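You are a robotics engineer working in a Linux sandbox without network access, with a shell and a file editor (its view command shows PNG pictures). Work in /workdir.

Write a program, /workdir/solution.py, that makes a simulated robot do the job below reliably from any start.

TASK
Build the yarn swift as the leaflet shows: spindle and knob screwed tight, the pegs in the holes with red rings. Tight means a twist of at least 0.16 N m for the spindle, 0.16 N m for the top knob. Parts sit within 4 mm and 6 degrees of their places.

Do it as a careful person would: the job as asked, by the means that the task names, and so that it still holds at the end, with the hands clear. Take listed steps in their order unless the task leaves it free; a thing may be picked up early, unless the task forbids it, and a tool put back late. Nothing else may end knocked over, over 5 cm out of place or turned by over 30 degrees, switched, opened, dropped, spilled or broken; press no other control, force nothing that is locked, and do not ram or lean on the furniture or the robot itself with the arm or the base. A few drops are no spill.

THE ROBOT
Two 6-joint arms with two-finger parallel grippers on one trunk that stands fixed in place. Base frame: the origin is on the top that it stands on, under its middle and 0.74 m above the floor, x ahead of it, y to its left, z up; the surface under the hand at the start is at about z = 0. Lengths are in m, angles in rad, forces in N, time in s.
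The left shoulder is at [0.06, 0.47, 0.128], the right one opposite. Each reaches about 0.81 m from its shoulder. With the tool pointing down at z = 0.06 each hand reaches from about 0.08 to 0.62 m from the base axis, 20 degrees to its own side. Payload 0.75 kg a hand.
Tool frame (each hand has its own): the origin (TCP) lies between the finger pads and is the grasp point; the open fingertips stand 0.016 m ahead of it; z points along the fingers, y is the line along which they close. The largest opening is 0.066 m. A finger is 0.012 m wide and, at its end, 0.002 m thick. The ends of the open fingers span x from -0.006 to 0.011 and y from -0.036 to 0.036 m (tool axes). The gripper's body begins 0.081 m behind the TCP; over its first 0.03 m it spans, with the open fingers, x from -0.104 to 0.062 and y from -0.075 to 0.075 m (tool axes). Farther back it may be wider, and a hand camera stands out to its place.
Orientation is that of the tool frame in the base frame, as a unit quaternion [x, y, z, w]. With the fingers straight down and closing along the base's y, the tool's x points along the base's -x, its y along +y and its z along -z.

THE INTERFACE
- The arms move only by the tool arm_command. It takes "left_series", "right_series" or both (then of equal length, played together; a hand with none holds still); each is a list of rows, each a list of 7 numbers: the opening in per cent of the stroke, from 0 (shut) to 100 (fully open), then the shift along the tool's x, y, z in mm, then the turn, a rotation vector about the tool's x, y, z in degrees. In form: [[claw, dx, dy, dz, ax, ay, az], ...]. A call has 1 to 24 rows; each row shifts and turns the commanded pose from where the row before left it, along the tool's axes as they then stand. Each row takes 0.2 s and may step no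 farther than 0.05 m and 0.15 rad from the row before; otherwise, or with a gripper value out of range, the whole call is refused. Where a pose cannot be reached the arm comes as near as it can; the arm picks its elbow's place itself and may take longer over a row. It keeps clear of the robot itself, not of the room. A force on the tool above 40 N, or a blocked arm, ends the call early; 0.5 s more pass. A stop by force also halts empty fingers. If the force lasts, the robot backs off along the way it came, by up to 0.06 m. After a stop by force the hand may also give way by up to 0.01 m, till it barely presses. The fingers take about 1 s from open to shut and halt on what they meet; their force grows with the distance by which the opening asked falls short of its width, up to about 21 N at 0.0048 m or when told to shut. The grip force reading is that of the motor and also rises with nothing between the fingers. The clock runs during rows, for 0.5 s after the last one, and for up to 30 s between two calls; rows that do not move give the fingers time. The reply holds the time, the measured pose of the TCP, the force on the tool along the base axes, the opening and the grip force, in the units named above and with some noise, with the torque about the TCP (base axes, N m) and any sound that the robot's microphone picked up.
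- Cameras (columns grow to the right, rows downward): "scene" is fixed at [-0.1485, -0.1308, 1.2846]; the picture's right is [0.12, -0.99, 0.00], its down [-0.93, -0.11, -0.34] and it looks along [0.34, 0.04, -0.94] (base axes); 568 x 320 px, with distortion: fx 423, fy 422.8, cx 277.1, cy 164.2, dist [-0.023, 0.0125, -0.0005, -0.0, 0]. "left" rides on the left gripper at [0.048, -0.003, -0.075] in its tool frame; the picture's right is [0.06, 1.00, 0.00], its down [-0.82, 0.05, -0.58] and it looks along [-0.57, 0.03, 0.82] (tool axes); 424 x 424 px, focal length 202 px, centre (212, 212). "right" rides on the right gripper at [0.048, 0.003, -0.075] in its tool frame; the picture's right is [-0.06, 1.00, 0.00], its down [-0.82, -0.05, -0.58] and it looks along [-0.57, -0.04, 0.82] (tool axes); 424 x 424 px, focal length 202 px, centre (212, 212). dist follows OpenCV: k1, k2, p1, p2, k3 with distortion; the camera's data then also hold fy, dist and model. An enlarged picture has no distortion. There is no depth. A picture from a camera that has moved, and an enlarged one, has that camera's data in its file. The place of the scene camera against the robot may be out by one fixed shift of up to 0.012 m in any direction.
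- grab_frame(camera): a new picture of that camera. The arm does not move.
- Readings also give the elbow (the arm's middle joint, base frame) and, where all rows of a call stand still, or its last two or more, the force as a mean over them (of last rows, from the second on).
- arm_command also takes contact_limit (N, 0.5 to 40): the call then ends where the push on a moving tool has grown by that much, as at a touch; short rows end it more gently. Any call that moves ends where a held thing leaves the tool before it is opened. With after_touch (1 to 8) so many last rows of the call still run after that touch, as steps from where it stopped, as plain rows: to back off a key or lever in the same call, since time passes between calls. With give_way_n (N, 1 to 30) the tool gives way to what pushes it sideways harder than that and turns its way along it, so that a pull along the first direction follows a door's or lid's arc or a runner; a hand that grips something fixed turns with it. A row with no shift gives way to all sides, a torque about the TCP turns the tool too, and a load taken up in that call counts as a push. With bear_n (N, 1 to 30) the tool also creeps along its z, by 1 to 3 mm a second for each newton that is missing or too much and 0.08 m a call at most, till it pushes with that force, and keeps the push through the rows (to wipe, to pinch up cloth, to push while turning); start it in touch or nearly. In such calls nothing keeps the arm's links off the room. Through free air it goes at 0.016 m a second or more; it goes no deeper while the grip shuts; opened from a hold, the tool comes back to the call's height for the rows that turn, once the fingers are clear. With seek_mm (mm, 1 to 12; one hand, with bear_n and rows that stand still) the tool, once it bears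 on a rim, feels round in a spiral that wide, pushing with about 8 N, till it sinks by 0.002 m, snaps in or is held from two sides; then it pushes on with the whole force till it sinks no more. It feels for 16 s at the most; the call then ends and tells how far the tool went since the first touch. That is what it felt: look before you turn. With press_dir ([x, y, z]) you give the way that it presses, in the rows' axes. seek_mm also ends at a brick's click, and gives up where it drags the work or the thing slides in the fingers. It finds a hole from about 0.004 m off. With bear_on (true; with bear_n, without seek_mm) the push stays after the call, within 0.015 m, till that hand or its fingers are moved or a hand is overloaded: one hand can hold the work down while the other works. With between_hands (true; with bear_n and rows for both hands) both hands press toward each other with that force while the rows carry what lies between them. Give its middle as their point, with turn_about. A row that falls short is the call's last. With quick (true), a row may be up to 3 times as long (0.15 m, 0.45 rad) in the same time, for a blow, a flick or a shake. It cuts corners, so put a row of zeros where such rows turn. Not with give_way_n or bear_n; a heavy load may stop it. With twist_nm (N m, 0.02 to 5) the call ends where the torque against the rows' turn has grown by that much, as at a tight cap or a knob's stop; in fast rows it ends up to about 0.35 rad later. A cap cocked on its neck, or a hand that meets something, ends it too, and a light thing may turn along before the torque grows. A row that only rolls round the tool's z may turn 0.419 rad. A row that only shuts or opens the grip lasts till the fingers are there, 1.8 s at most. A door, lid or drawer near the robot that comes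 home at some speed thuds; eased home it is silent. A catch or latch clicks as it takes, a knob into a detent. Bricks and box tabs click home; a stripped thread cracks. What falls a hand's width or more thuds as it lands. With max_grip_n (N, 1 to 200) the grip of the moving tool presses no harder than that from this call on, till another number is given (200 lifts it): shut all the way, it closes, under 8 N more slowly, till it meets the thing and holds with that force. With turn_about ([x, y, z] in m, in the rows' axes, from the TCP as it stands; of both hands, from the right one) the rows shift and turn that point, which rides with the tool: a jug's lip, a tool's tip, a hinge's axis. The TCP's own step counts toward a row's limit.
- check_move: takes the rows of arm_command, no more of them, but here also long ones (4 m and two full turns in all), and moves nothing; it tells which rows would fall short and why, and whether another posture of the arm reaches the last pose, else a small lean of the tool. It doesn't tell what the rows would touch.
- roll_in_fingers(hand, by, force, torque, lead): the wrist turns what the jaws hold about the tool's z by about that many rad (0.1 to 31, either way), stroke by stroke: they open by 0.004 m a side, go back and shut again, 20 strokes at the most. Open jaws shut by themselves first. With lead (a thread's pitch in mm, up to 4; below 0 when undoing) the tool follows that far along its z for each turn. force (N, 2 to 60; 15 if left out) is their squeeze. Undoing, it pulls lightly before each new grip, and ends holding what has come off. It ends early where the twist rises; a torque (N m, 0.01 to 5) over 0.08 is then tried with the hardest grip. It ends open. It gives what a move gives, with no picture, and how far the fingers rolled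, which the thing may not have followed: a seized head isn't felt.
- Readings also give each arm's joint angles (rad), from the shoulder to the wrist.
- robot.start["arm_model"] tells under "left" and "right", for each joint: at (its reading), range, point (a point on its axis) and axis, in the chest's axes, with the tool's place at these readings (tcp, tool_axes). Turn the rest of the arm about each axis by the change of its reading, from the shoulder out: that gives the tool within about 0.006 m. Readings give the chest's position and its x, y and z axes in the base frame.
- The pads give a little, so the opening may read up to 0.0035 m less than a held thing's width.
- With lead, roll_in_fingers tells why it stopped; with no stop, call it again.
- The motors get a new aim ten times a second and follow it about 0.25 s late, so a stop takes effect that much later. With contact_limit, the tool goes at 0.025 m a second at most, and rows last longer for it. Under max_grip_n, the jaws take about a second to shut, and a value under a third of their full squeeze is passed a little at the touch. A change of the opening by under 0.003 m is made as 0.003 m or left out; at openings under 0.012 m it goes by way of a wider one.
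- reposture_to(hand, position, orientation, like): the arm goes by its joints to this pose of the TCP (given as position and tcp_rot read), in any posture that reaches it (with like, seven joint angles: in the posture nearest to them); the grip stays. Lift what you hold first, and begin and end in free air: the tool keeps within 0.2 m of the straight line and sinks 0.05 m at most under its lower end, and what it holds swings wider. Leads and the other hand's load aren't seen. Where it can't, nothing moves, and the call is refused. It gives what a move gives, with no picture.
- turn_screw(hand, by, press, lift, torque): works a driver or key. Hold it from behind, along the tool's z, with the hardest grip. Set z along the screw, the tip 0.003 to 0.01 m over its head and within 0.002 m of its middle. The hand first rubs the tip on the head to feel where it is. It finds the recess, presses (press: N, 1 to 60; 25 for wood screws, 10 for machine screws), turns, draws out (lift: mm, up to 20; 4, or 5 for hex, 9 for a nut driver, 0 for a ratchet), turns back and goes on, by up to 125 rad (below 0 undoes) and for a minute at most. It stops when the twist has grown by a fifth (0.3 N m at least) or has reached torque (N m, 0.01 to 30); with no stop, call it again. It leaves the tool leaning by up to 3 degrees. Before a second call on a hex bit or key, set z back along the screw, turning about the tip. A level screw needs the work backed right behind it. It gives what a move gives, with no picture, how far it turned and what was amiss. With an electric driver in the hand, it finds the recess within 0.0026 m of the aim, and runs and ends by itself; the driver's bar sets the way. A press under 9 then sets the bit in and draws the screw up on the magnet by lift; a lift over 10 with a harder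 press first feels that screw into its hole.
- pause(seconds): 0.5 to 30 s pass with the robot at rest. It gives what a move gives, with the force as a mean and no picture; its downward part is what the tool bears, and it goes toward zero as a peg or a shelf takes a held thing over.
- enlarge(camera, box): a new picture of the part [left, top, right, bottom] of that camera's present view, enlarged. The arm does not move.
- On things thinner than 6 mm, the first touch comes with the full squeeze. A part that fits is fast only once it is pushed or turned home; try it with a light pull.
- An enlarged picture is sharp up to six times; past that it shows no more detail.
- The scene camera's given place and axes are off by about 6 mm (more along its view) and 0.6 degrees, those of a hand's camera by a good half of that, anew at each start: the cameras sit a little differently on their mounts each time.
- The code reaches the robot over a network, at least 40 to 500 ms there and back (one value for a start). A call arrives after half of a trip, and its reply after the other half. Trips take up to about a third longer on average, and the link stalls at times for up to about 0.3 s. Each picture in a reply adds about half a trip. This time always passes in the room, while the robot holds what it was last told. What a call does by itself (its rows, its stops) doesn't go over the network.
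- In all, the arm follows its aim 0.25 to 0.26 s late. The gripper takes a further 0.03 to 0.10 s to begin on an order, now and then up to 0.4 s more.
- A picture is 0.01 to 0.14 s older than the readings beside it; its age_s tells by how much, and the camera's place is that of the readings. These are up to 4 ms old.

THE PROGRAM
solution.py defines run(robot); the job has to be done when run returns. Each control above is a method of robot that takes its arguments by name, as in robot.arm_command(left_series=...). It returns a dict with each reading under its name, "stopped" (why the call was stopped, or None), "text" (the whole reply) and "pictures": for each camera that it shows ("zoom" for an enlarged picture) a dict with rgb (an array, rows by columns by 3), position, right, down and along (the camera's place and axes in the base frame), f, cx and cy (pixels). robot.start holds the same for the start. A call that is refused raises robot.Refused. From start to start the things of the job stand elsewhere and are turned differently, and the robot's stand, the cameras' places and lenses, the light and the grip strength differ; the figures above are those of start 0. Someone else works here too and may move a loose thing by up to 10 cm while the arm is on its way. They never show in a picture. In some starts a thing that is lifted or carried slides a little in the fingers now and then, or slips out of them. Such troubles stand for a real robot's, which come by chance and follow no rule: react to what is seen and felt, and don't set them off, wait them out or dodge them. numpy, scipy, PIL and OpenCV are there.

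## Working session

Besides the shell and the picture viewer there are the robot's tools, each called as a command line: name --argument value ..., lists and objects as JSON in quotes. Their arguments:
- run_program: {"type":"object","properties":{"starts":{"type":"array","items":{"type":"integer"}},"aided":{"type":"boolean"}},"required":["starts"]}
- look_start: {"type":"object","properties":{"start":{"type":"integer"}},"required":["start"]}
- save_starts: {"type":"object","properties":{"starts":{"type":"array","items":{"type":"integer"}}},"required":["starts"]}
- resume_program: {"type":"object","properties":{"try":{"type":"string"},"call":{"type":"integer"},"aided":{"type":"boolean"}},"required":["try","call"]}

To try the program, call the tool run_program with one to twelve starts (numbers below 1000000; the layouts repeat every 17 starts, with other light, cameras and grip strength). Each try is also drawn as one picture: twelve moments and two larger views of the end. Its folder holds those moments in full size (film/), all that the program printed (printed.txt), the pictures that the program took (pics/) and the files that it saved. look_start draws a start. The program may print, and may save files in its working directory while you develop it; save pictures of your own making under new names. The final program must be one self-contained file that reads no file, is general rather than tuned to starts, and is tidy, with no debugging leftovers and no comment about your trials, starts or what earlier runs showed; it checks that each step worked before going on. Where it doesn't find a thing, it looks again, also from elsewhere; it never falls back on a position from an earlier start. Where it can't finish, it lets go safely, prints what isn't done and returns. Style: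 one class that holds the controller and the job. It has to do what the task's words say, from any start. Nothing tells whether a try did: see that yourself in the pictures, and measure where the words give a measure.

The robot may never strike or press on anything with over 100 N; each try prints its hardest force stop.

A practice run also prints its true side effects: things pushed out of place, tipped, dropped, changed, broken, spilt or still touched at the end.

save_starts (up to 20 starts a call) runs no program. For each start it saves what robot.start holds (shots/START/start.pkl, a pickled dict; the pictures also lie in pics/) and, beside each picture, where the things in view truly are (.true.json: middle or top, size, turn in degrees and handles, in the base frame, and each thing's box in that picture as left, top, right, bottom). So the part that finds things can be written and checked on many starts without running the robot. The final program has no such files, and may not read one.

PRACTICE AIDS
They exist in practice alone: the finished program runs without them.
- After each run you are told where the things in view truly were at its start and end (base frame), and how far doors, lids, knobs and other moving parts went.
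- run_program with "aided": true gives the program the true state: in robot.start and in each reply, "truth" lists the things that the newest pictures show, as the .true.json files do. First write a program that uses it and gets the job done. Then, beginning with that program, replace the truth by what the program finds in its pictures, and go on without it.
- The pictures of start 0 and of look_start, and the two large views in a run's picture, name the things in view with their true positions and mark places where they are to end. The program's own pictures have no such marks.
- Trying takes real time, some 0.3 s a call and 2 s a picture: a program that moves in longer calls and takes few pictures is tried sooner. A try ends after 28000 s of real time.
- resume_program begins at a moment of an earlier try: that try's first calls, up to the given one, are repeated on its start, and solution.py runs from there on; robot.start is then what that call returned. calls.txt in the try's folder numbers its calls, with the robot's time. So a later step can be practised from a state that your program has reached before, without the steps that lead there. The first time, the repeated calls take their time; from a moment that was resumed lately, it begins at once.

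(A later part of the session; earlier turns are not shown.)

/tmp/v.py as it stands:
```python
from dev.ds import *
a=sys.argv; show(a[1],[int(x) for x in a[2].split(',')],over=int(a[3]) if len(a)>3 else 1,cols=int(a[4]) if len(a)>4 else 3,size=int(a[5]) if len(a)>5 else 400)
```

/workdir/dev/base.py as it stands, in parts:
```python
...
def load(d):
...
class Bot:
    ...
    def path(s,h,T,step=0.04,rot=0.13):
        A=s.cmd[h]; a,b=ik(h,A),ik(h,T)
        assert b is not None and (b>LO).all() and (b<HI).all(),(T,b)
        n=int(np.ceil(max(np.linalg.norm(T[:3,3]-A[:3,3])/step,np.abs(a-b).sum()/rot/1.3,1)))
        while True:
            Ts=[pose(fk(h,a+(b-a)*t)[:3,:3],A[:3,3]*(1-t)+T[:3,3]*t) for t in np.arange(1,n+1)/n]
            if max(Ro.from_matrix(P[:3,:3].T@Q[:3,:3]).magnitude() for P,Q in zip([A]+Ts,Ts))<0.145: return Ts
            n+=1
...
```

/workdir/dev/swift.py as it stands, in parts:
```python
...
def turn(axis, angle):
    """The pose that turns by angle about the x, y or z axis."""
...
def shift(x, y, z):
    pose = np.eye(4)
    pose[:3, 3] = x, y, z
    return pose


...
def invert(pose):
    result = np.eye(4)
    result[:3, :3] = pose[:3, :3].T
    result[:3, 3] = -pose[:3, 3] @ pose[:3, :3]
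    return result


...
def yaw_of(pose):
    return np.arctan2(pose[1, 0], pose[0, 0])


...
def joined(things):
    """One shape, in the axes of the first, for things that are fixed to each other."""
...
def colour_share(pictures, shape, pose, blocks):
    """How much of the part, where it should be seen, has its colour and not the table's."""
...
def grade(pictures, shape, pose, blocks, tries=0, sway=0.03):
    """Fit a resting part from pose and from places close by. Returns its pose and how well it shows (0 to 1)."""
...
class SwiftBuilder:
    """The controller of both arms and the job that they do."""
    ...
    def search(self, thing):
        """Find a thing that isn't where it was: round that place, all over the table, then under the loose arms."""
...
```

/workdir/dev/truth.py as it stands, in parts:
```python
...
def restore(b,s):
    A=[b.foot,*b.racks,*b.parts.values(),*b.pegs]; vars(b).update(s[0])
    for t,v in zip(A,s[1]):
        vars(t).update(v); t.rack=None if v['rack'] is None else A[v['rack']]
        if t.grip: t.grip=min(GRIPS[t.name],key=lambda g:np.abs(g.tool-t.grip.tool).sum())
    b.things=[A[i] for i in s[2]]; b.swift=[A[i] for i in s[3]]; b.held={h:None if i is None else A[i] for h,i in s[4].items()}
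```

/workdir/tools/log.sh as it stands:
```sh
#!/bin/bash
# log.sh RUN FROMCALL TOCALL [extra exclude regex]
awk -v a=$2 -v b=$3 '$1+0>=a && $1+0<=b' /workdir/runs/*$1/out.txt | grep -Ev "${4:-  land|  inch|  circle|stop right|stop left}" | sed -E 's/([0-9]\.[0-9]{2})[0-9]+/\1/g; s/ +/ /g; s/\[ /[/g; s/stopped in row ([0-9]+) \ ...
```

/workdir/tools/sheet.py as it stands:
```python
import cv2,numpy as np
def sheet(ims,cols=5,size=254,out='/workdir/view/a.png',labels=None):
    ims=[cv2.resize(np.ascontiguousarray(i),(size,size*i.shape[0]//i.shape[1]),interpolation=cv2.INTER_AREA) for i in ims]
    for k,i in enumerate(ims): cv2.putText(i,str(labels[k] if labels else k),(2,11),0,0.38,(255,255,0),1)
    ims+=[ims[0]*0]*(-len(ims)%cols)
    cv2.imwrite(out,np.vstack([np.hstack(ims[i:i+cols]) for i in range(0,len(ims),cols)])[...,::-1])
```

View /workdir/view/a.png

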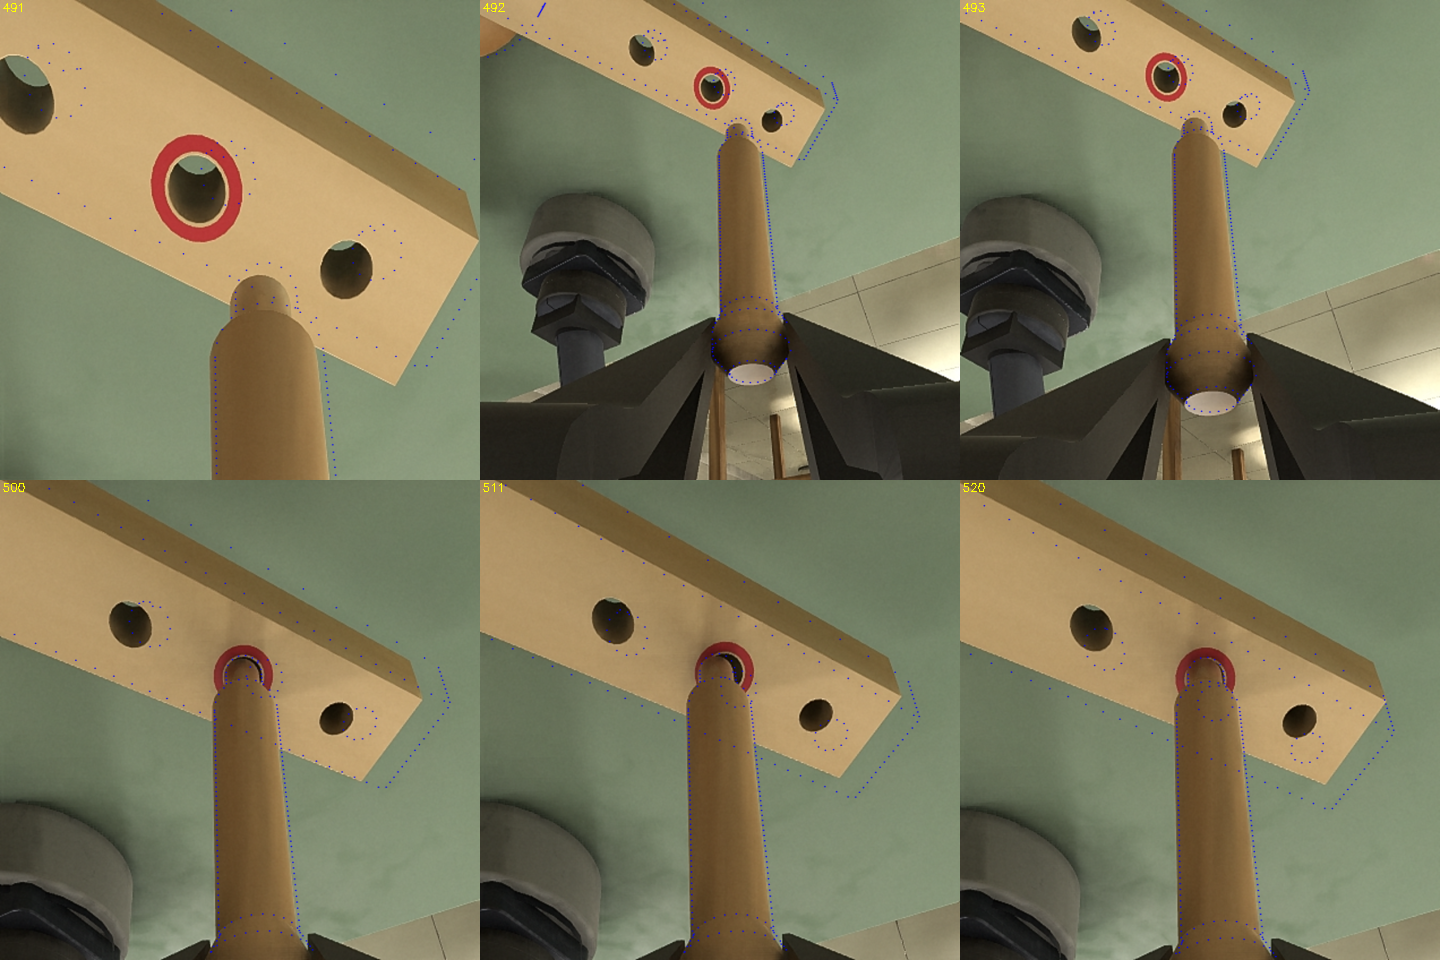

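```bash
cd /workdir; tools/log.sh 029_start55 200 441 "  land" | grep -v "detect \(peg\|rack\)" | head -64; grep -E "^(359|360) " runs/029_start56/replies.txt | cut -c1-700; tools/log.sh 029_start56 360 385 "  land"; tools/py /tmp/v.py 029_start55 209,213,234,258 1 4 360;  ls runs/029_start55/p | sort -n | awk -F. '$1>200 && $1<290' | tr '\n' ' '
```

```text
200 432 ===== putting on the washer real 711 cpu 28
205 440 detect foot 0.75 [193. -161.8 16.3 2.7 0.5]
205 440 swift 0.53 0.56 0.0
212 456 detect washer 0.47 [197.2 429.8 3. -2. 3.4]
212 456 way washer left left 1.9
215 461 last look washer 0.48 [0.52 0.38 -1.49 -0.05 -0.89 -0.56]
219 471 stop left stopped in row 6 (left hand): the force on the tool changed by as much as was asked; the commanded pose now lies on the row's line, as far along as th
219 471 reached [0.58 -0.22 -5.28]
219 471 TROUBLE the left fingers met something
221 474 ===== putting on the washer real 767 cpu 31
227 486 detect foot 0.79 [193.1 -161.4 16.4 3.2 0.2]
227 486 swift 0.49 0.64 -0.0
233 499 detect washer 0.48 [196.7 429.5 3.3 -1.7 2.5]
233 499 way washer left left 1.9
236 504 last look washer 0.47 [0.38 0.44 0.03 0.39 0.29 0.13]
240 512 reached [-0.55 -0.23 0.35]
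241 513 gap washer 41.2
242 515 TROUBLE the left fingers missed the washer
245 519 ===== putting on the washer real 829 cpu 34
250 531 detect foot 0.74 [192.9 -161.4 16.3 4.7 0.3]
250 531 swift 0.47 0.57 -0.0
256 543 detect washer 0.5 [195.7 428.8 3.2 -0.8 7.8]
256 543 way washer left left 1.9
259 547 last look washer 0.49 [0.21 0.59 -2.35 -0.74 -0.03 0.8 ]
264 558 stop left stopped in row 1 (left hand): the force on the tool changed by as much as was asked; the commanded pose now lies on the row's line, as far along as th
264 558 reached [-0.13 -0.42 -3.53]
265 560 gap washer 0.0
266 561 TROUBLE the left fingers missed the washer
269 565 ===== putting on the washer real 879 cpu 37
275 578 detect foot 0.8 [193.2 -161.7 16.4 3.4 0.3]
275 578 swift 0.48 0.6 0.0
281 591 detect washer 0.09 [194. 439.7 3.8 0.4 7.4]
281 591 search washer
289 604 detect washer 0.42 [196.1 460.9 7.2 0.3 10.5]
293 614 detect washer 0.44 [196.5 460.9 7.1 -1.8 14. ]
293 614 search washer
301 628 detect washer 0.41 [196.2 459.9 6.5 -0.1 2.4]
305 639 detect washer 0.43 [195.9 460.7 5.5 -1. 5.3]
305 639 search washer
313 653 detect washer 0.05 [299.9 420.9 4.2 0.1 2.5]
373 752 detect washer 0.12 [651.8 328.4 5.6 0. 0.6]
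380 769 detect dark arm 0.63 [400.9 -149.7 20.2 90.3 1.3]
380 769 relay dark arm [0.26 0.14 0. ] right right
383 776 last look dark arm 0.69 [-0.05 0.12 -0.1 0.42 0.02 0.01]
386 783 reached [1.24 -0.94 0.28]
387 785 gap dark arm 29.6
389 787 in hand dark arm 0.66 [-1.96 0.09 -2.13 -0.13 -0.16 0.06]
404 819 detect washer 0.71 [400.4 0.8 2.5 -0.1 1.2]
409 833 detect washer 0.83 [399.1 0.5 4. -0.1 0.5]
409 833 way washer right right 1.1
415 849 last look washer 0.84 [1.37 -0.05 -1.31 0.17 -0.38 -0. ]
421 864 reached [-1.12 -0.53 -1.24]
422 865 gap washer 29.6
424 867 in hand washer 0.74 [1.55 0.25 1.34 -0.02 -0.05 0.01]
428 870 in hand washer 0.69 [1.65 0.24 1.36 0.05 -0.07 -0.01]
428 870 sight 0.71 [-0.75 -2.46 0.34] [-0.2 -0.14 0.02]
438 886 lower 0.21 2.5 [0.82 1.43] [-1.2, -3.4, 11.3]
441 890 ===== putting on the pale arm real 1253 cpu 60
359 arm_command 721.9 ('right', [0.1909, -0.557, 0.0882], [1.8, -0.9, -1.0], [-0.06, -0.02, -0.02], 0.0447) []
360 arm_command 726.7 ('right', [0.1803, -0.5338, 0.0979], [1.1, -2.9, 1.3], [0.05, 0.0, 0.05], 0.0447) ["right hand out of reach, approached as far as the arm can: row 19 (row 19: the arm would meet the robot's body; short by 0.002 m and 0.052 rad)"]
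360 727 stop right out of reach
360 727 TROUBLE the right arm was stopped on its way: out of reach
360 727 ===== putting on the knob real 1023 cpu 57
368 738 detect foot 0.62 [271.6 -162.6 17.4 43.7 0.9]
368 738 swift 0.73 0.72 4.1
372 750 detect knob 0.62 [180.9 -524.7 10.8 -10.9 0.7]
372 750 relay knob [0.3 -0.56 0. ] right right
375 757 last look knob 0.68 [0.56 -0.22 1.12 0.4 -0.32 0.02]
378 764 reached [-0.99 -0.53 -0.75]
379 765 gap knob 28.7
381 767 in hand knob 0.74 [0.5 -0.33 1.22 0.23 0.16 0.07]
203.pkl 205.pkl 210.pkl 212.pkl 215.pkl 225.pkl 227.pkl 231.pkl 233.pkl 236.pkl 248.pkl 250.pkl 254.pkl 256.pkl 259.pkl 273.pkl 275.pkl 279.pkl 281.pkl 283.pkl 285.pkl 287.pkl 289.pkl Traceback (most recent call last):
  File "/tmp/v.py", line 2, in <module>
    a=sys.argv; show(a[1],[int(x) for x in a[2].split(',')],over=int(a[3]) if len(a)>3 else 1,cols=int(a[4]) if len(a)>4 else 3,size=int(a[5]) if len(a)>5 else 400)
                ~~~~^^^^^^^^^^^^^^^^^^^^^^^^^^^^^^^^^^^^^^^^^^^^^^^^^^^^^^^^^^^^^^^^^^^^^^^^^^^^^^^^^^^^^^^^^^^^^^^^^^^^^^^^^^^^^^^^^^^^^^^^^^^^^^^^^^^^^^^^^^^^^^^^
  File "/workdir/dev/ds.py", line 42, in show
    p=pic(run,n); ims.append(draw(p,[(SHAPES[k],T) for k,T in p.things] if over else [],scale))
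  File "/workdir/dev/ds.py", line 38, in pic
    p=Record(**pickle.load(open(f'{d}/p/{n}.pkl','rb'))); p.rgb=cv2.imdecode(p.rgb,1); return tone(p)
                           ~~~~^^^^^^^^^^^^^^^^^^^^^^^
FileNotFoundError: [Errno 2] No such file or directory: '/workdir/runs/029_start55/p/209.pkl'
```

```bash
cd /workdir; tools/py /tmp/v.py 029_start55 210,212,215,233,407,409,415,404 1 4 340; grep -h "detect washer\|last look washer" runs/029*/out.txt | awk '{print $3,$5,$6}' | cut -c1-22 | tr '\n' ';'; cat dev/ds.py
```

```text
detect 0.65 [531.7;detect 0.56 [532.7;last washer 0.81;detect 0.64 [;detect 0.64 [102.1;last washer 0.81;detect 0.66 [441.;detect 0.69 [441.;detect 0.8 [440.9;last washer 0.85;detect 0.61 [408.8;detect 0.84 [408.9;last washer 0.75;detect 0.39 [197.3;detect 0.47 [197.2;last washer 0.48;detect 0.48 [196.7;last washer 0.47;detect 0.5 [195.7;last washer 0.49;detect 0.09 [194.;detect 0.42 [196.1;detect 0.44 [196.5;detect 0.41 [196.2;detect 0.43 [195.9;detect 0.05 [299.9;detect 0.12 [651.8;detect 0.71 [400.4;detect 0.83 [399.1;last washer 0.84;detect 0.67 [244.4;detect 0.81 [244.5;last washer 0.87;import sys; sys.path[:0]=['/workdir/dev','/workdir/tools']
import pickle,glob
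from truth import *
from sheet import sheet
np.set_printoptions(precision=2,suppress=True,linewidth=200)
def dataset(start):
    d=pickle.load(open(sorted(glob.glob(f'/workdir/runs/*_start{start}/data.pkl'))[-1],'rb'))
    for p in d['P']+[p for c in d['close'] for p in c[2]]: p.rgb=cv2.imdecode(p.rgb,1)
    return d
STARTS=[18,19,21,22,24,26,27,28,30,31,32,33]
def tone(p):
    p.tone=np.log(cv2.GaussianBlur(p.rgb.astype(np.float32),(0,0),0.7)+25); return p
def draw(p,items,scale=1):
    im=cv2.resize(p.rgb,None,fx=scale,fy=scale,interpolation=cv2.INTER_CUBIC)
    for shape,pose in items:
        pts,_=outline(p,shape,pose)
        for u in project(p,carry(pose,pts))[0]: cv2.circle(im,tuple((((u+.5)*scale-.5)*16).astype(int)),12,(0,0,255),-1,cv2.LINE_AA,4)
    return im
class R0: start=pickle.load(open('/workdir/shots/0/start.pkl','rb'))
def builder(st,fresh=False):
    b=SwiftBuilder(R0); f=f'/tmp/b{st}.pkl'
    if os.path.exists(f) and not fresh: restore(b,pickle.load(open(f,'rb'))); return b
    d=dataset(st); P=[tone(p) for p in d['P']]; b.offset=d['offset']; b.mount=d['mount']
    for h in SIDES:
        b.table[h]=table_tone([p for p in P if p.hand==h])
    for p in P: p.table=b.table[p.hand]
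    b.furniture=leaflets(d['X']); b.take_stock(P); pickle.dump(snapshot(b),open(f,'wb')); return b
def fmt(g): return f'{g.hand[0]}{[i for v in GRIPS.values() for i,x in enumerate(v) if x is g.grip][0]}:{g.cost:.1f}'
def topview(b,extra=()):
    k=500; im=np.full((340,600,3),255,np.uint8); uv=lambda p:np.c_[(0.5-p[:,1])*k,(0.66-p[:,0])*k]
    bare=cv2.resize((b.bare>0.8).astype(np.uint8),None,fx=2,fy=2,interpolation=0)[::-1,::-1][:340,:600]; im[:bare.shape[0],:bare.shape[1]][bare>0]=(200,235,200)
    col={'pale':(220,150,40),'brown':(100,50,0),'red':(255,0,0),'white':(0,0,255)}
    for t in sorted(b.things,key=lambda t:t.name=='peg'):
        cv2.polylines(im,[(cv2.convexHull(uv(carry(t.pose,t.shape.skin)).astype(np.float32))*8).astype(int)],True,(0,0,0) if t.name=='peg' else col[t.shape.colour],1,cv2.LINE_AA,3)
    return im
def pic(run,n):
    d=glob.glob(f'/workdir/runs/{run}*')[0] if '/' not in str(run) else run
    p=Record(**pickle.load(open(f'{d}/p/{n}.pkl','rb'))); p.rgb=cv2.imdecode(p.rgb,1); return tone(p)
def show(run,ns,over=True,cols=4,size=300,scale=2):
    ims=[]
    for n in ns:
        p=pic(run,n); ims.append(draw(p,[(SHAPES[k],T) for k,T in p.things] if over else [],scale))
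    sheet(ims,cols,size,labels=ns)
```

View /workdir/view/a.png

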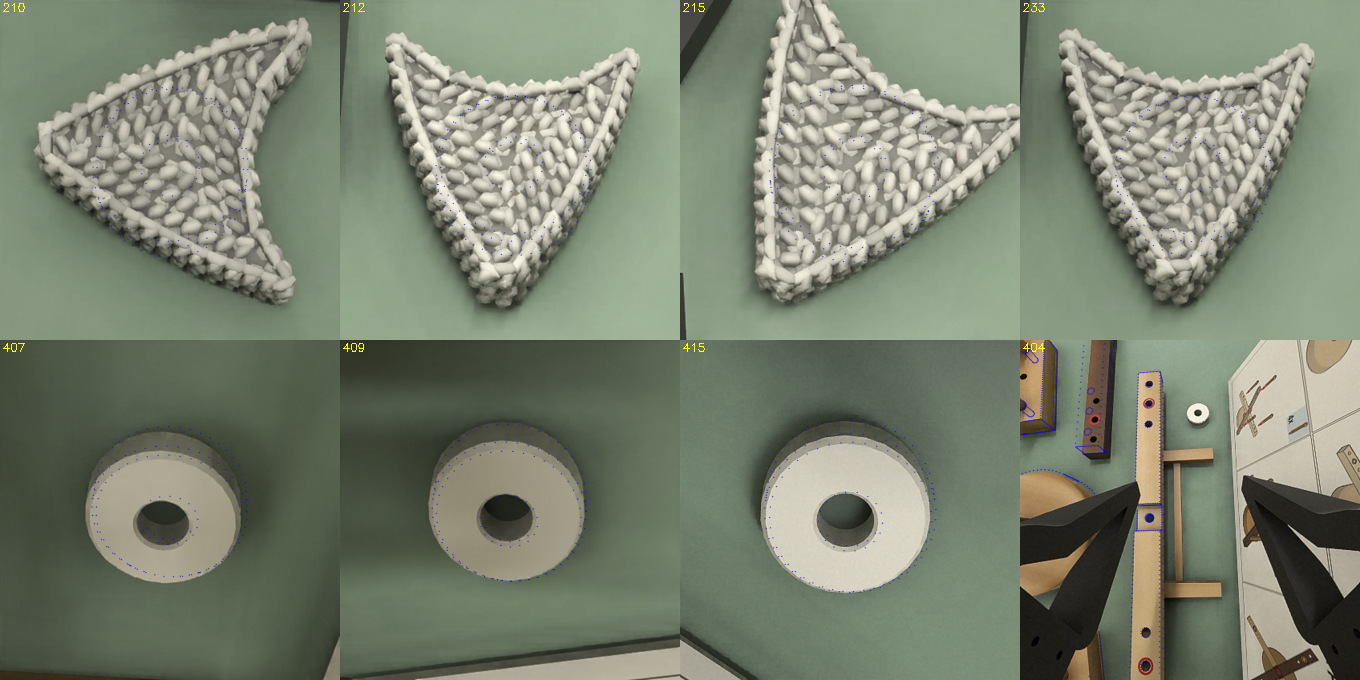

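```bash
cd /workdir; tools/py /tmp/v.py 029_start53 293,294,295 1 3 460; tools/log.sh 029_start53 295 304 "xxx"; grep -E "^(30[2-9]|31[0-2]) " runs/029_start53/replies.txt | cut -c1-130; tools/log.sh 029_start53 242 254 "xxx"; grep calibration -A1 runs/029*/out.txt | cut -c1-140 | head -20
```

```text
295 617 in hand pale arm 0.58 [0.04 -0.07 1.66 -0.12 0.29 0.16]
295 617 sight 0.62 [-0.74 1.52 -1.26] [0.08 -0.15 0. ]
296 620 land [-2.79 0.06 -0.97]
297 623 land [-1.42 0.37 -1.49]
298 625 land [-1.4 -1.05 1.34]
299 627 land [0.24 -1.33 1.77]
300 629 land [-0.65 -0.68 0.45]
304 634 lower 18.01 2.5 [-1.06 -1.66] [-0.9, 4.2, 6.7]
302 arm_command 631.5 ('left', [0.2233, -0.1443, 0.102], [0.4, -0.3, 0.7], [0.09, 0.0, 0.02], 0.0297) []
303 arm_command 632.6 ('left', [0.2234, -0.1448, 0.0987], [-0.6, 2.9, 5.0], [-0.07, 0.0, 0.0], 0.0297) []
304 arm_command 633.7 ('left', [0.2236, -0.1452, 0.0984], [-0.9, 4.2, 6.7], [-0.06, 0.04, -0.07], 0.0297) []
305 arm_command 637.1 ('left', [0.2261, -0.1444, 0.0984], [0.9, -3.6, 2.1], [-0.03, 0.07, -0.03], 0.0297) []
306 arm_command 638.2 ('left', [0.2262, -0.1449, 0.0982], [-0.2, 3.4, 6.0], [-0.03, 0.07, -0.02], 0.0297) []
307 arm_command 641.6 ('left', [0.2262, -0.144, 0.0981], [1.6, -3.5, 2.4], [-0.05, 0.05, 0.02], 0.0297) []
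308 arm_command 642.7 ('left', [0.2263, -0.1444, 0.098], [-0.3, 0.8, 5.0], [-0.22, 0.03, 0.02], 0.0297) []
309 arm_command 646.2 ('left', [0.2263, -0.1441, 0.098], [0.8, -3.6, 2.6], [-0.02, 0.08, -0.03], 0.0297) []
310 arm_command 647.2 ('left', [0.2263, -0.1446, 0.0974], [0.9, -0.1, 5.0], [-0.1, 0.03, 0.0], 0.0297) []
311 arm_command 650.7 ('left', [0.2262, -0.1448, 0.0976], [1.0, -5.9, 1.3], [-0.07, -0.01, 0.03], 0.0297) []
312 arm_command 651.7 ('left', [0.2263, -0.1448, 0.0972], [-0.4, 0.4, 6.0], [-0.22, 0.02, -0.02], 0.0297) []
242 520 in hand washer 0.72 [-0.36 -0.08 0.43 -0.17 -0.21 0.08]
242 520 sight 0.7 [-0.04 3.28 0.36] [0.14 -0.14 -0. ]
243 524 land [-0.27 -1.65 4.4 ]
244 526 land [1.72 -0.24 0.5 ]
245 528 land [0.95 0.15 1.21]
246 530 land [0.59 -0.23 0.65]
254 539 lower -0.57 2.5 [0.93 1.32] [-6.5, -9.5, 21.6]
runs/029_start51/out.txt:62 97 calibration 29 5869 4824 [[-23.2  -0.5   4.7  11.7  37.8  14.9  -1.4  -1.    5.8  -3.3  -1.7  -0.6]
runs/029_start51/out.txt- [-23.7   6.4  -8.3   5.  -36.5  -1.   -0.2   2.  -11.7  -8.3   1.3   0.9]]
--
runs/029_start52/out.txt:62 93 calibration 29 7738 6563 [[-11.   -9.4   7.2  28.3 -14.2  55.5   0.5   1.9   1.9   5.1  -6.   -2.8]
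runs/029_start52/out.txt- [-43.    2.    2.  111.1 -42.8   4.8  -1.9   1.6   0.5   3.1  -3.1  -1.8]]
--
runs/029_start53/out.txt:62 100 calibration 29 6706 5870 [[  7.5   1.6  -4.2 -51.5  21.3  -8.7   3.4   1.5   2.4   0.4  -0.2  -0.8]
runs/029_start53/out.txt- [-12.8   2.   -7.    2.4 -19.1   2.9   1.5   2.1  -2.6   1.4   1.2   0.8]]
--
runs/029_start54/out.txt:62 123 calibration 29 3572 2926 [[-10.5   2.1   6.6  19.7  17.2  19.1   1.7   0.   -8.2  -3.4  -0.9  -0.4]
runs/029_start54/out.txt- [ 15.4   5.3  -1.  -40.3  22.9 -18.4   2.2   0.3  -1.3  -0.4  -1.1  -1.6]]
--
runs/029_start55/out.txt:62 104 calibration 29 3333 2776 [[ 18.4   5.8  -5.3 -38.9 -18.9  31.5   0.2   0.2  -3.    0.7  -1.1   0.1]
runs/029_start55/out.txt- [ 11.5  -0.9   9.1 -20.2  -2.2  21.7  -5.2   0.2  -5.8  -5.1  -3.5  -1.2]]
--
runs/029_start56/out.txt:62 109 calibration 29 4018 3436 [[ -0.2   3.7  -9.   16.8   7.1 -44.1  -1.   -3.7  -4.7  -4.7  -0.1  -1.1]
runs/029_start56/out.txt- [  9.6  -4.9   7.7  -9.6   8.6  48.9   3.3  -0.   -7.7  -0.8   1.2   1.8]]
```

View /workdir/view/a.png

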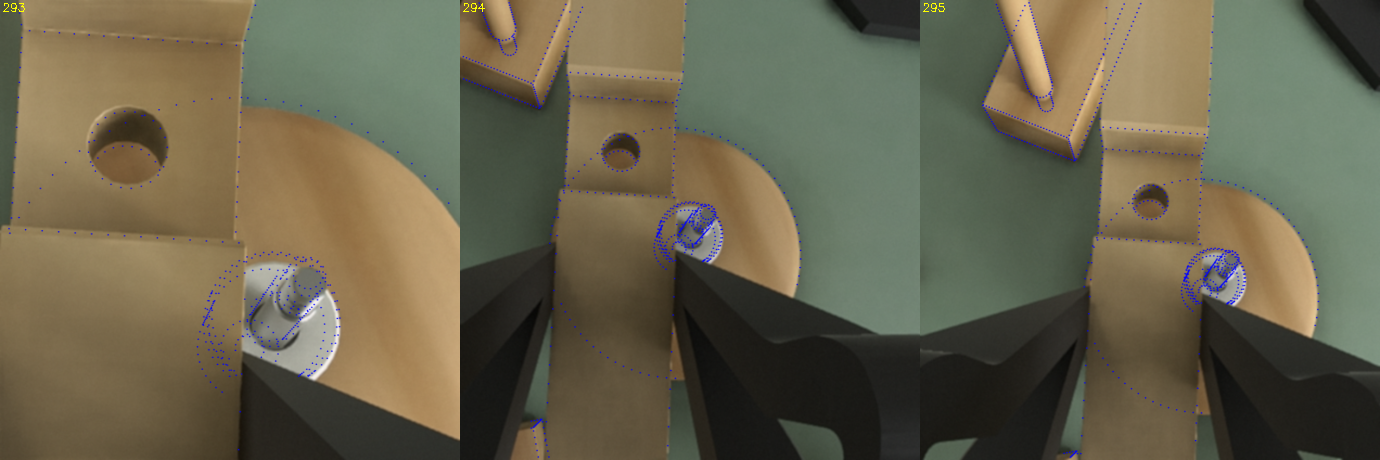

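```bash
cd /workdir; cat > /tmp/t20.py <<'EOF'
from dev.ds import *
import time
def cases(pat):
  for d in sorted(glob.glob(f'/workdir/runs/{pat}')):
    cks=sorted(int(re.search(r'ck(\d+)',f).group(1)) for f in glob.glob(d+'/ck*.pkl'))
    for l in open(d+'/out.txt'):
        w=l.split()
        if len(w)>2 and w[2]=='swift':
            n=int(w[0]); c=max(k for k in cks if k<n); b=SwiftBuilder(R0); restore(b,pickle.load(open(f'{d}/ck{c}.pkl','rb'))['s'])
            if len(b.swift)>3:
                P=[pic(d,k) for k in range(c+1,n+1) if os.path.exists(f'{d}/p/{k}.pkl')][-4:]
                yield d[-2:],n,b,P,w
if __name__=='__main__':
  for s,n,b,P,w in cases('029*'):
    J=joined(b.swift); foot=grade(P,b.foot.shape,fit(P,b.foot.shape,b.foot.pose,(0.02,0.02,MM,.001,.001,.1),12*MM)[0],[])[0]
    pose=shift(*foot[:3,3])@turn('z',yaw_of(b.foot.pose)); T=[t for t in b.swift if t.name in('pale arm','dark arm','peg')]
    A=np.arange(-15,16,3)
    cs=[sum(colour_share(P,t.shape,pose@turn('z',a*DEG)@t.place,()) for t in T) for a in A]
    t0=time.process_time()
    fs=[fit(P,J,pose@turn('z',a*DEG),(3*MM,3*MM,MM,.002,.002,.05),6*MM,frame=pose) for a in A]
    print(s,n,w[3:],'colour',A[np.argmax(cs)],' '.join('%.1f:%.2f'%(yaw_of(invert(pose)@f[0])/DEG,f[1]) for f in fs if f[1]>max(g[1] for g in fs)-.2),'%.1fs'%((time.process_time()-t0)/11))
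EOF
tools/py /tmp/t20.py
```

```text
51 360 ['0.5', '0.33', '4.0'] colour 0 0.0:0.65 0.0:0.65 0.0:0.65 0.3s
51 397 ['0.57', '0.2', '-3.4'] colour 0 0.6:0.65 0.6:0.64 0.6:0.64 0.4s
51 442 ['0.61', '0.51', '-3.1'] colour 0 -0.2:0.64 -0.2:0.64 -0.2:0.64 0.3s
52 287 ['0.41', '0.62', '1.8'] colour 0 -3.9:0.46 0.1:0.65 0.1:0.65 0.1:0.65 0.2s
52 326 ['0.59', '0.26', '3.7'] colour 0 0.1:0.60 0.2:0.60 0.2:0.60 0.3s
52 379 ['0.5', '0.45', '3.8'] colour 0 0.2:0.57 0.2:0.57 0.2:0.57 0.4s
52 412 ['0.19', '0.56', '12.6'] colour 15 -14.4:0.10 -10.5:0.11 -7.7:0.12 -6.0:0.13 -2.3:0.14 0.1:0.14 3.0:0.13 6.2:0.14 8.7:0.16 11.3:0.18 15.4:0.17 0.3s
52 462 ['0.15', '0.57', '12.5'] colour 12 -14.4:0.12 -11.5:0.13 -9.0:0.13 -5.8:0.14 -2.8:0.13 0.1:0.14 2.9:0.16 5.5:0.16 8.3:0.17 11.6:0.18 14.3:0.16 0.3s
52 485 ['0.19', '0.22', '4.7'] colour 6 6.1:0.59 6.2:0.60 6.2:0.60 0.5s
54 319 ['0.61', '0.59', '-4.1'] colour 0 -5.8:0.47 -2.3:0.49 0.1:0.65 0.1:0.65 0.1:0.65 2.9:0.47 0.3s
54 359 ['0.77', '0.77', '1.2'] colour 0 0.8:0.78 0.8:0.78 0.8:0.78 0.4s
54 397 ['0.51', '0.49', '-0.8'] colour 0 -1.0:0.58 -1.0:0.58 -1.0:0.58 0.3s
54 473 ['0.6', '0.46', '-6.2'] colour -6 -7.1:0.66 -7.1:0.67 -7.1:0.67 -7.1:0.67 0.5s
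54 552 ['0.48', '0.41', '3.9'] colour 6 4.5:0.60 4.5:0.60 4.5:0.60 4.5:0.60 0.5s
54 612 ['0.26', '0.53', '7.8'] colour 6 4.3:0.59 4.3:0.60 4.4:0.60 4.4:0.60 0.5s
55 505 ['0.66', '0.68', '1.4'] colour 0 0.8:0.62 0.9:0.66 0.9:0.66 1.7:0.52 0.3s
55 546 ['0.69', '0.64', '-0.3'] colour 0 0.1:0.70 0.1:0.70 0.1:0.70 0.5s
55 584 ['0.6', '0.49', '-2.4'] colour 0 0.0:0.61 0.0:0.61 0.0:0.61 0.3:0.60 0.5s
56 315 ['0.71', '0.76', '-0.9'] colour 0 0.4:0.74 0.4:0.74 0.4:0.74 0.3s
56 354 ['0.75', '0.76', '-0.2'] colour 0 0.5:0.77 0.5:0.77 0.5:0.77 0.5s
56 368 ['0.73', '0.72', '4.1'] colour 0 0.7:0.76 0.7:0.76 0.7:0.76 0.4s
56 429 ['0.68', '0.56', '2.3'] colour 0 -0.0:0.71 -0.0:0.71 -0.0:0.71 0.3s
56 502 ['0.35', '0.62', '-6.3'] colour -3 -3.0:0.69 -3.0:0.68 -3.0:0.69 0.3s
56 516 ['0.6', '0.59', '3.0'] colour 3 3.2:0.66 3.2:0.66 3.2:0.66 0.5s
56 552 ['0.64', '0.05', '-3.5'] colour 0 0.8:0.69 0.8:0.69 0.6s
56 562 ['0.62', '0.61', '5.9'] colour 6 4.3:0.68 4.3:0.68 4.3:0.68 5.2:0.48 0.5s
```

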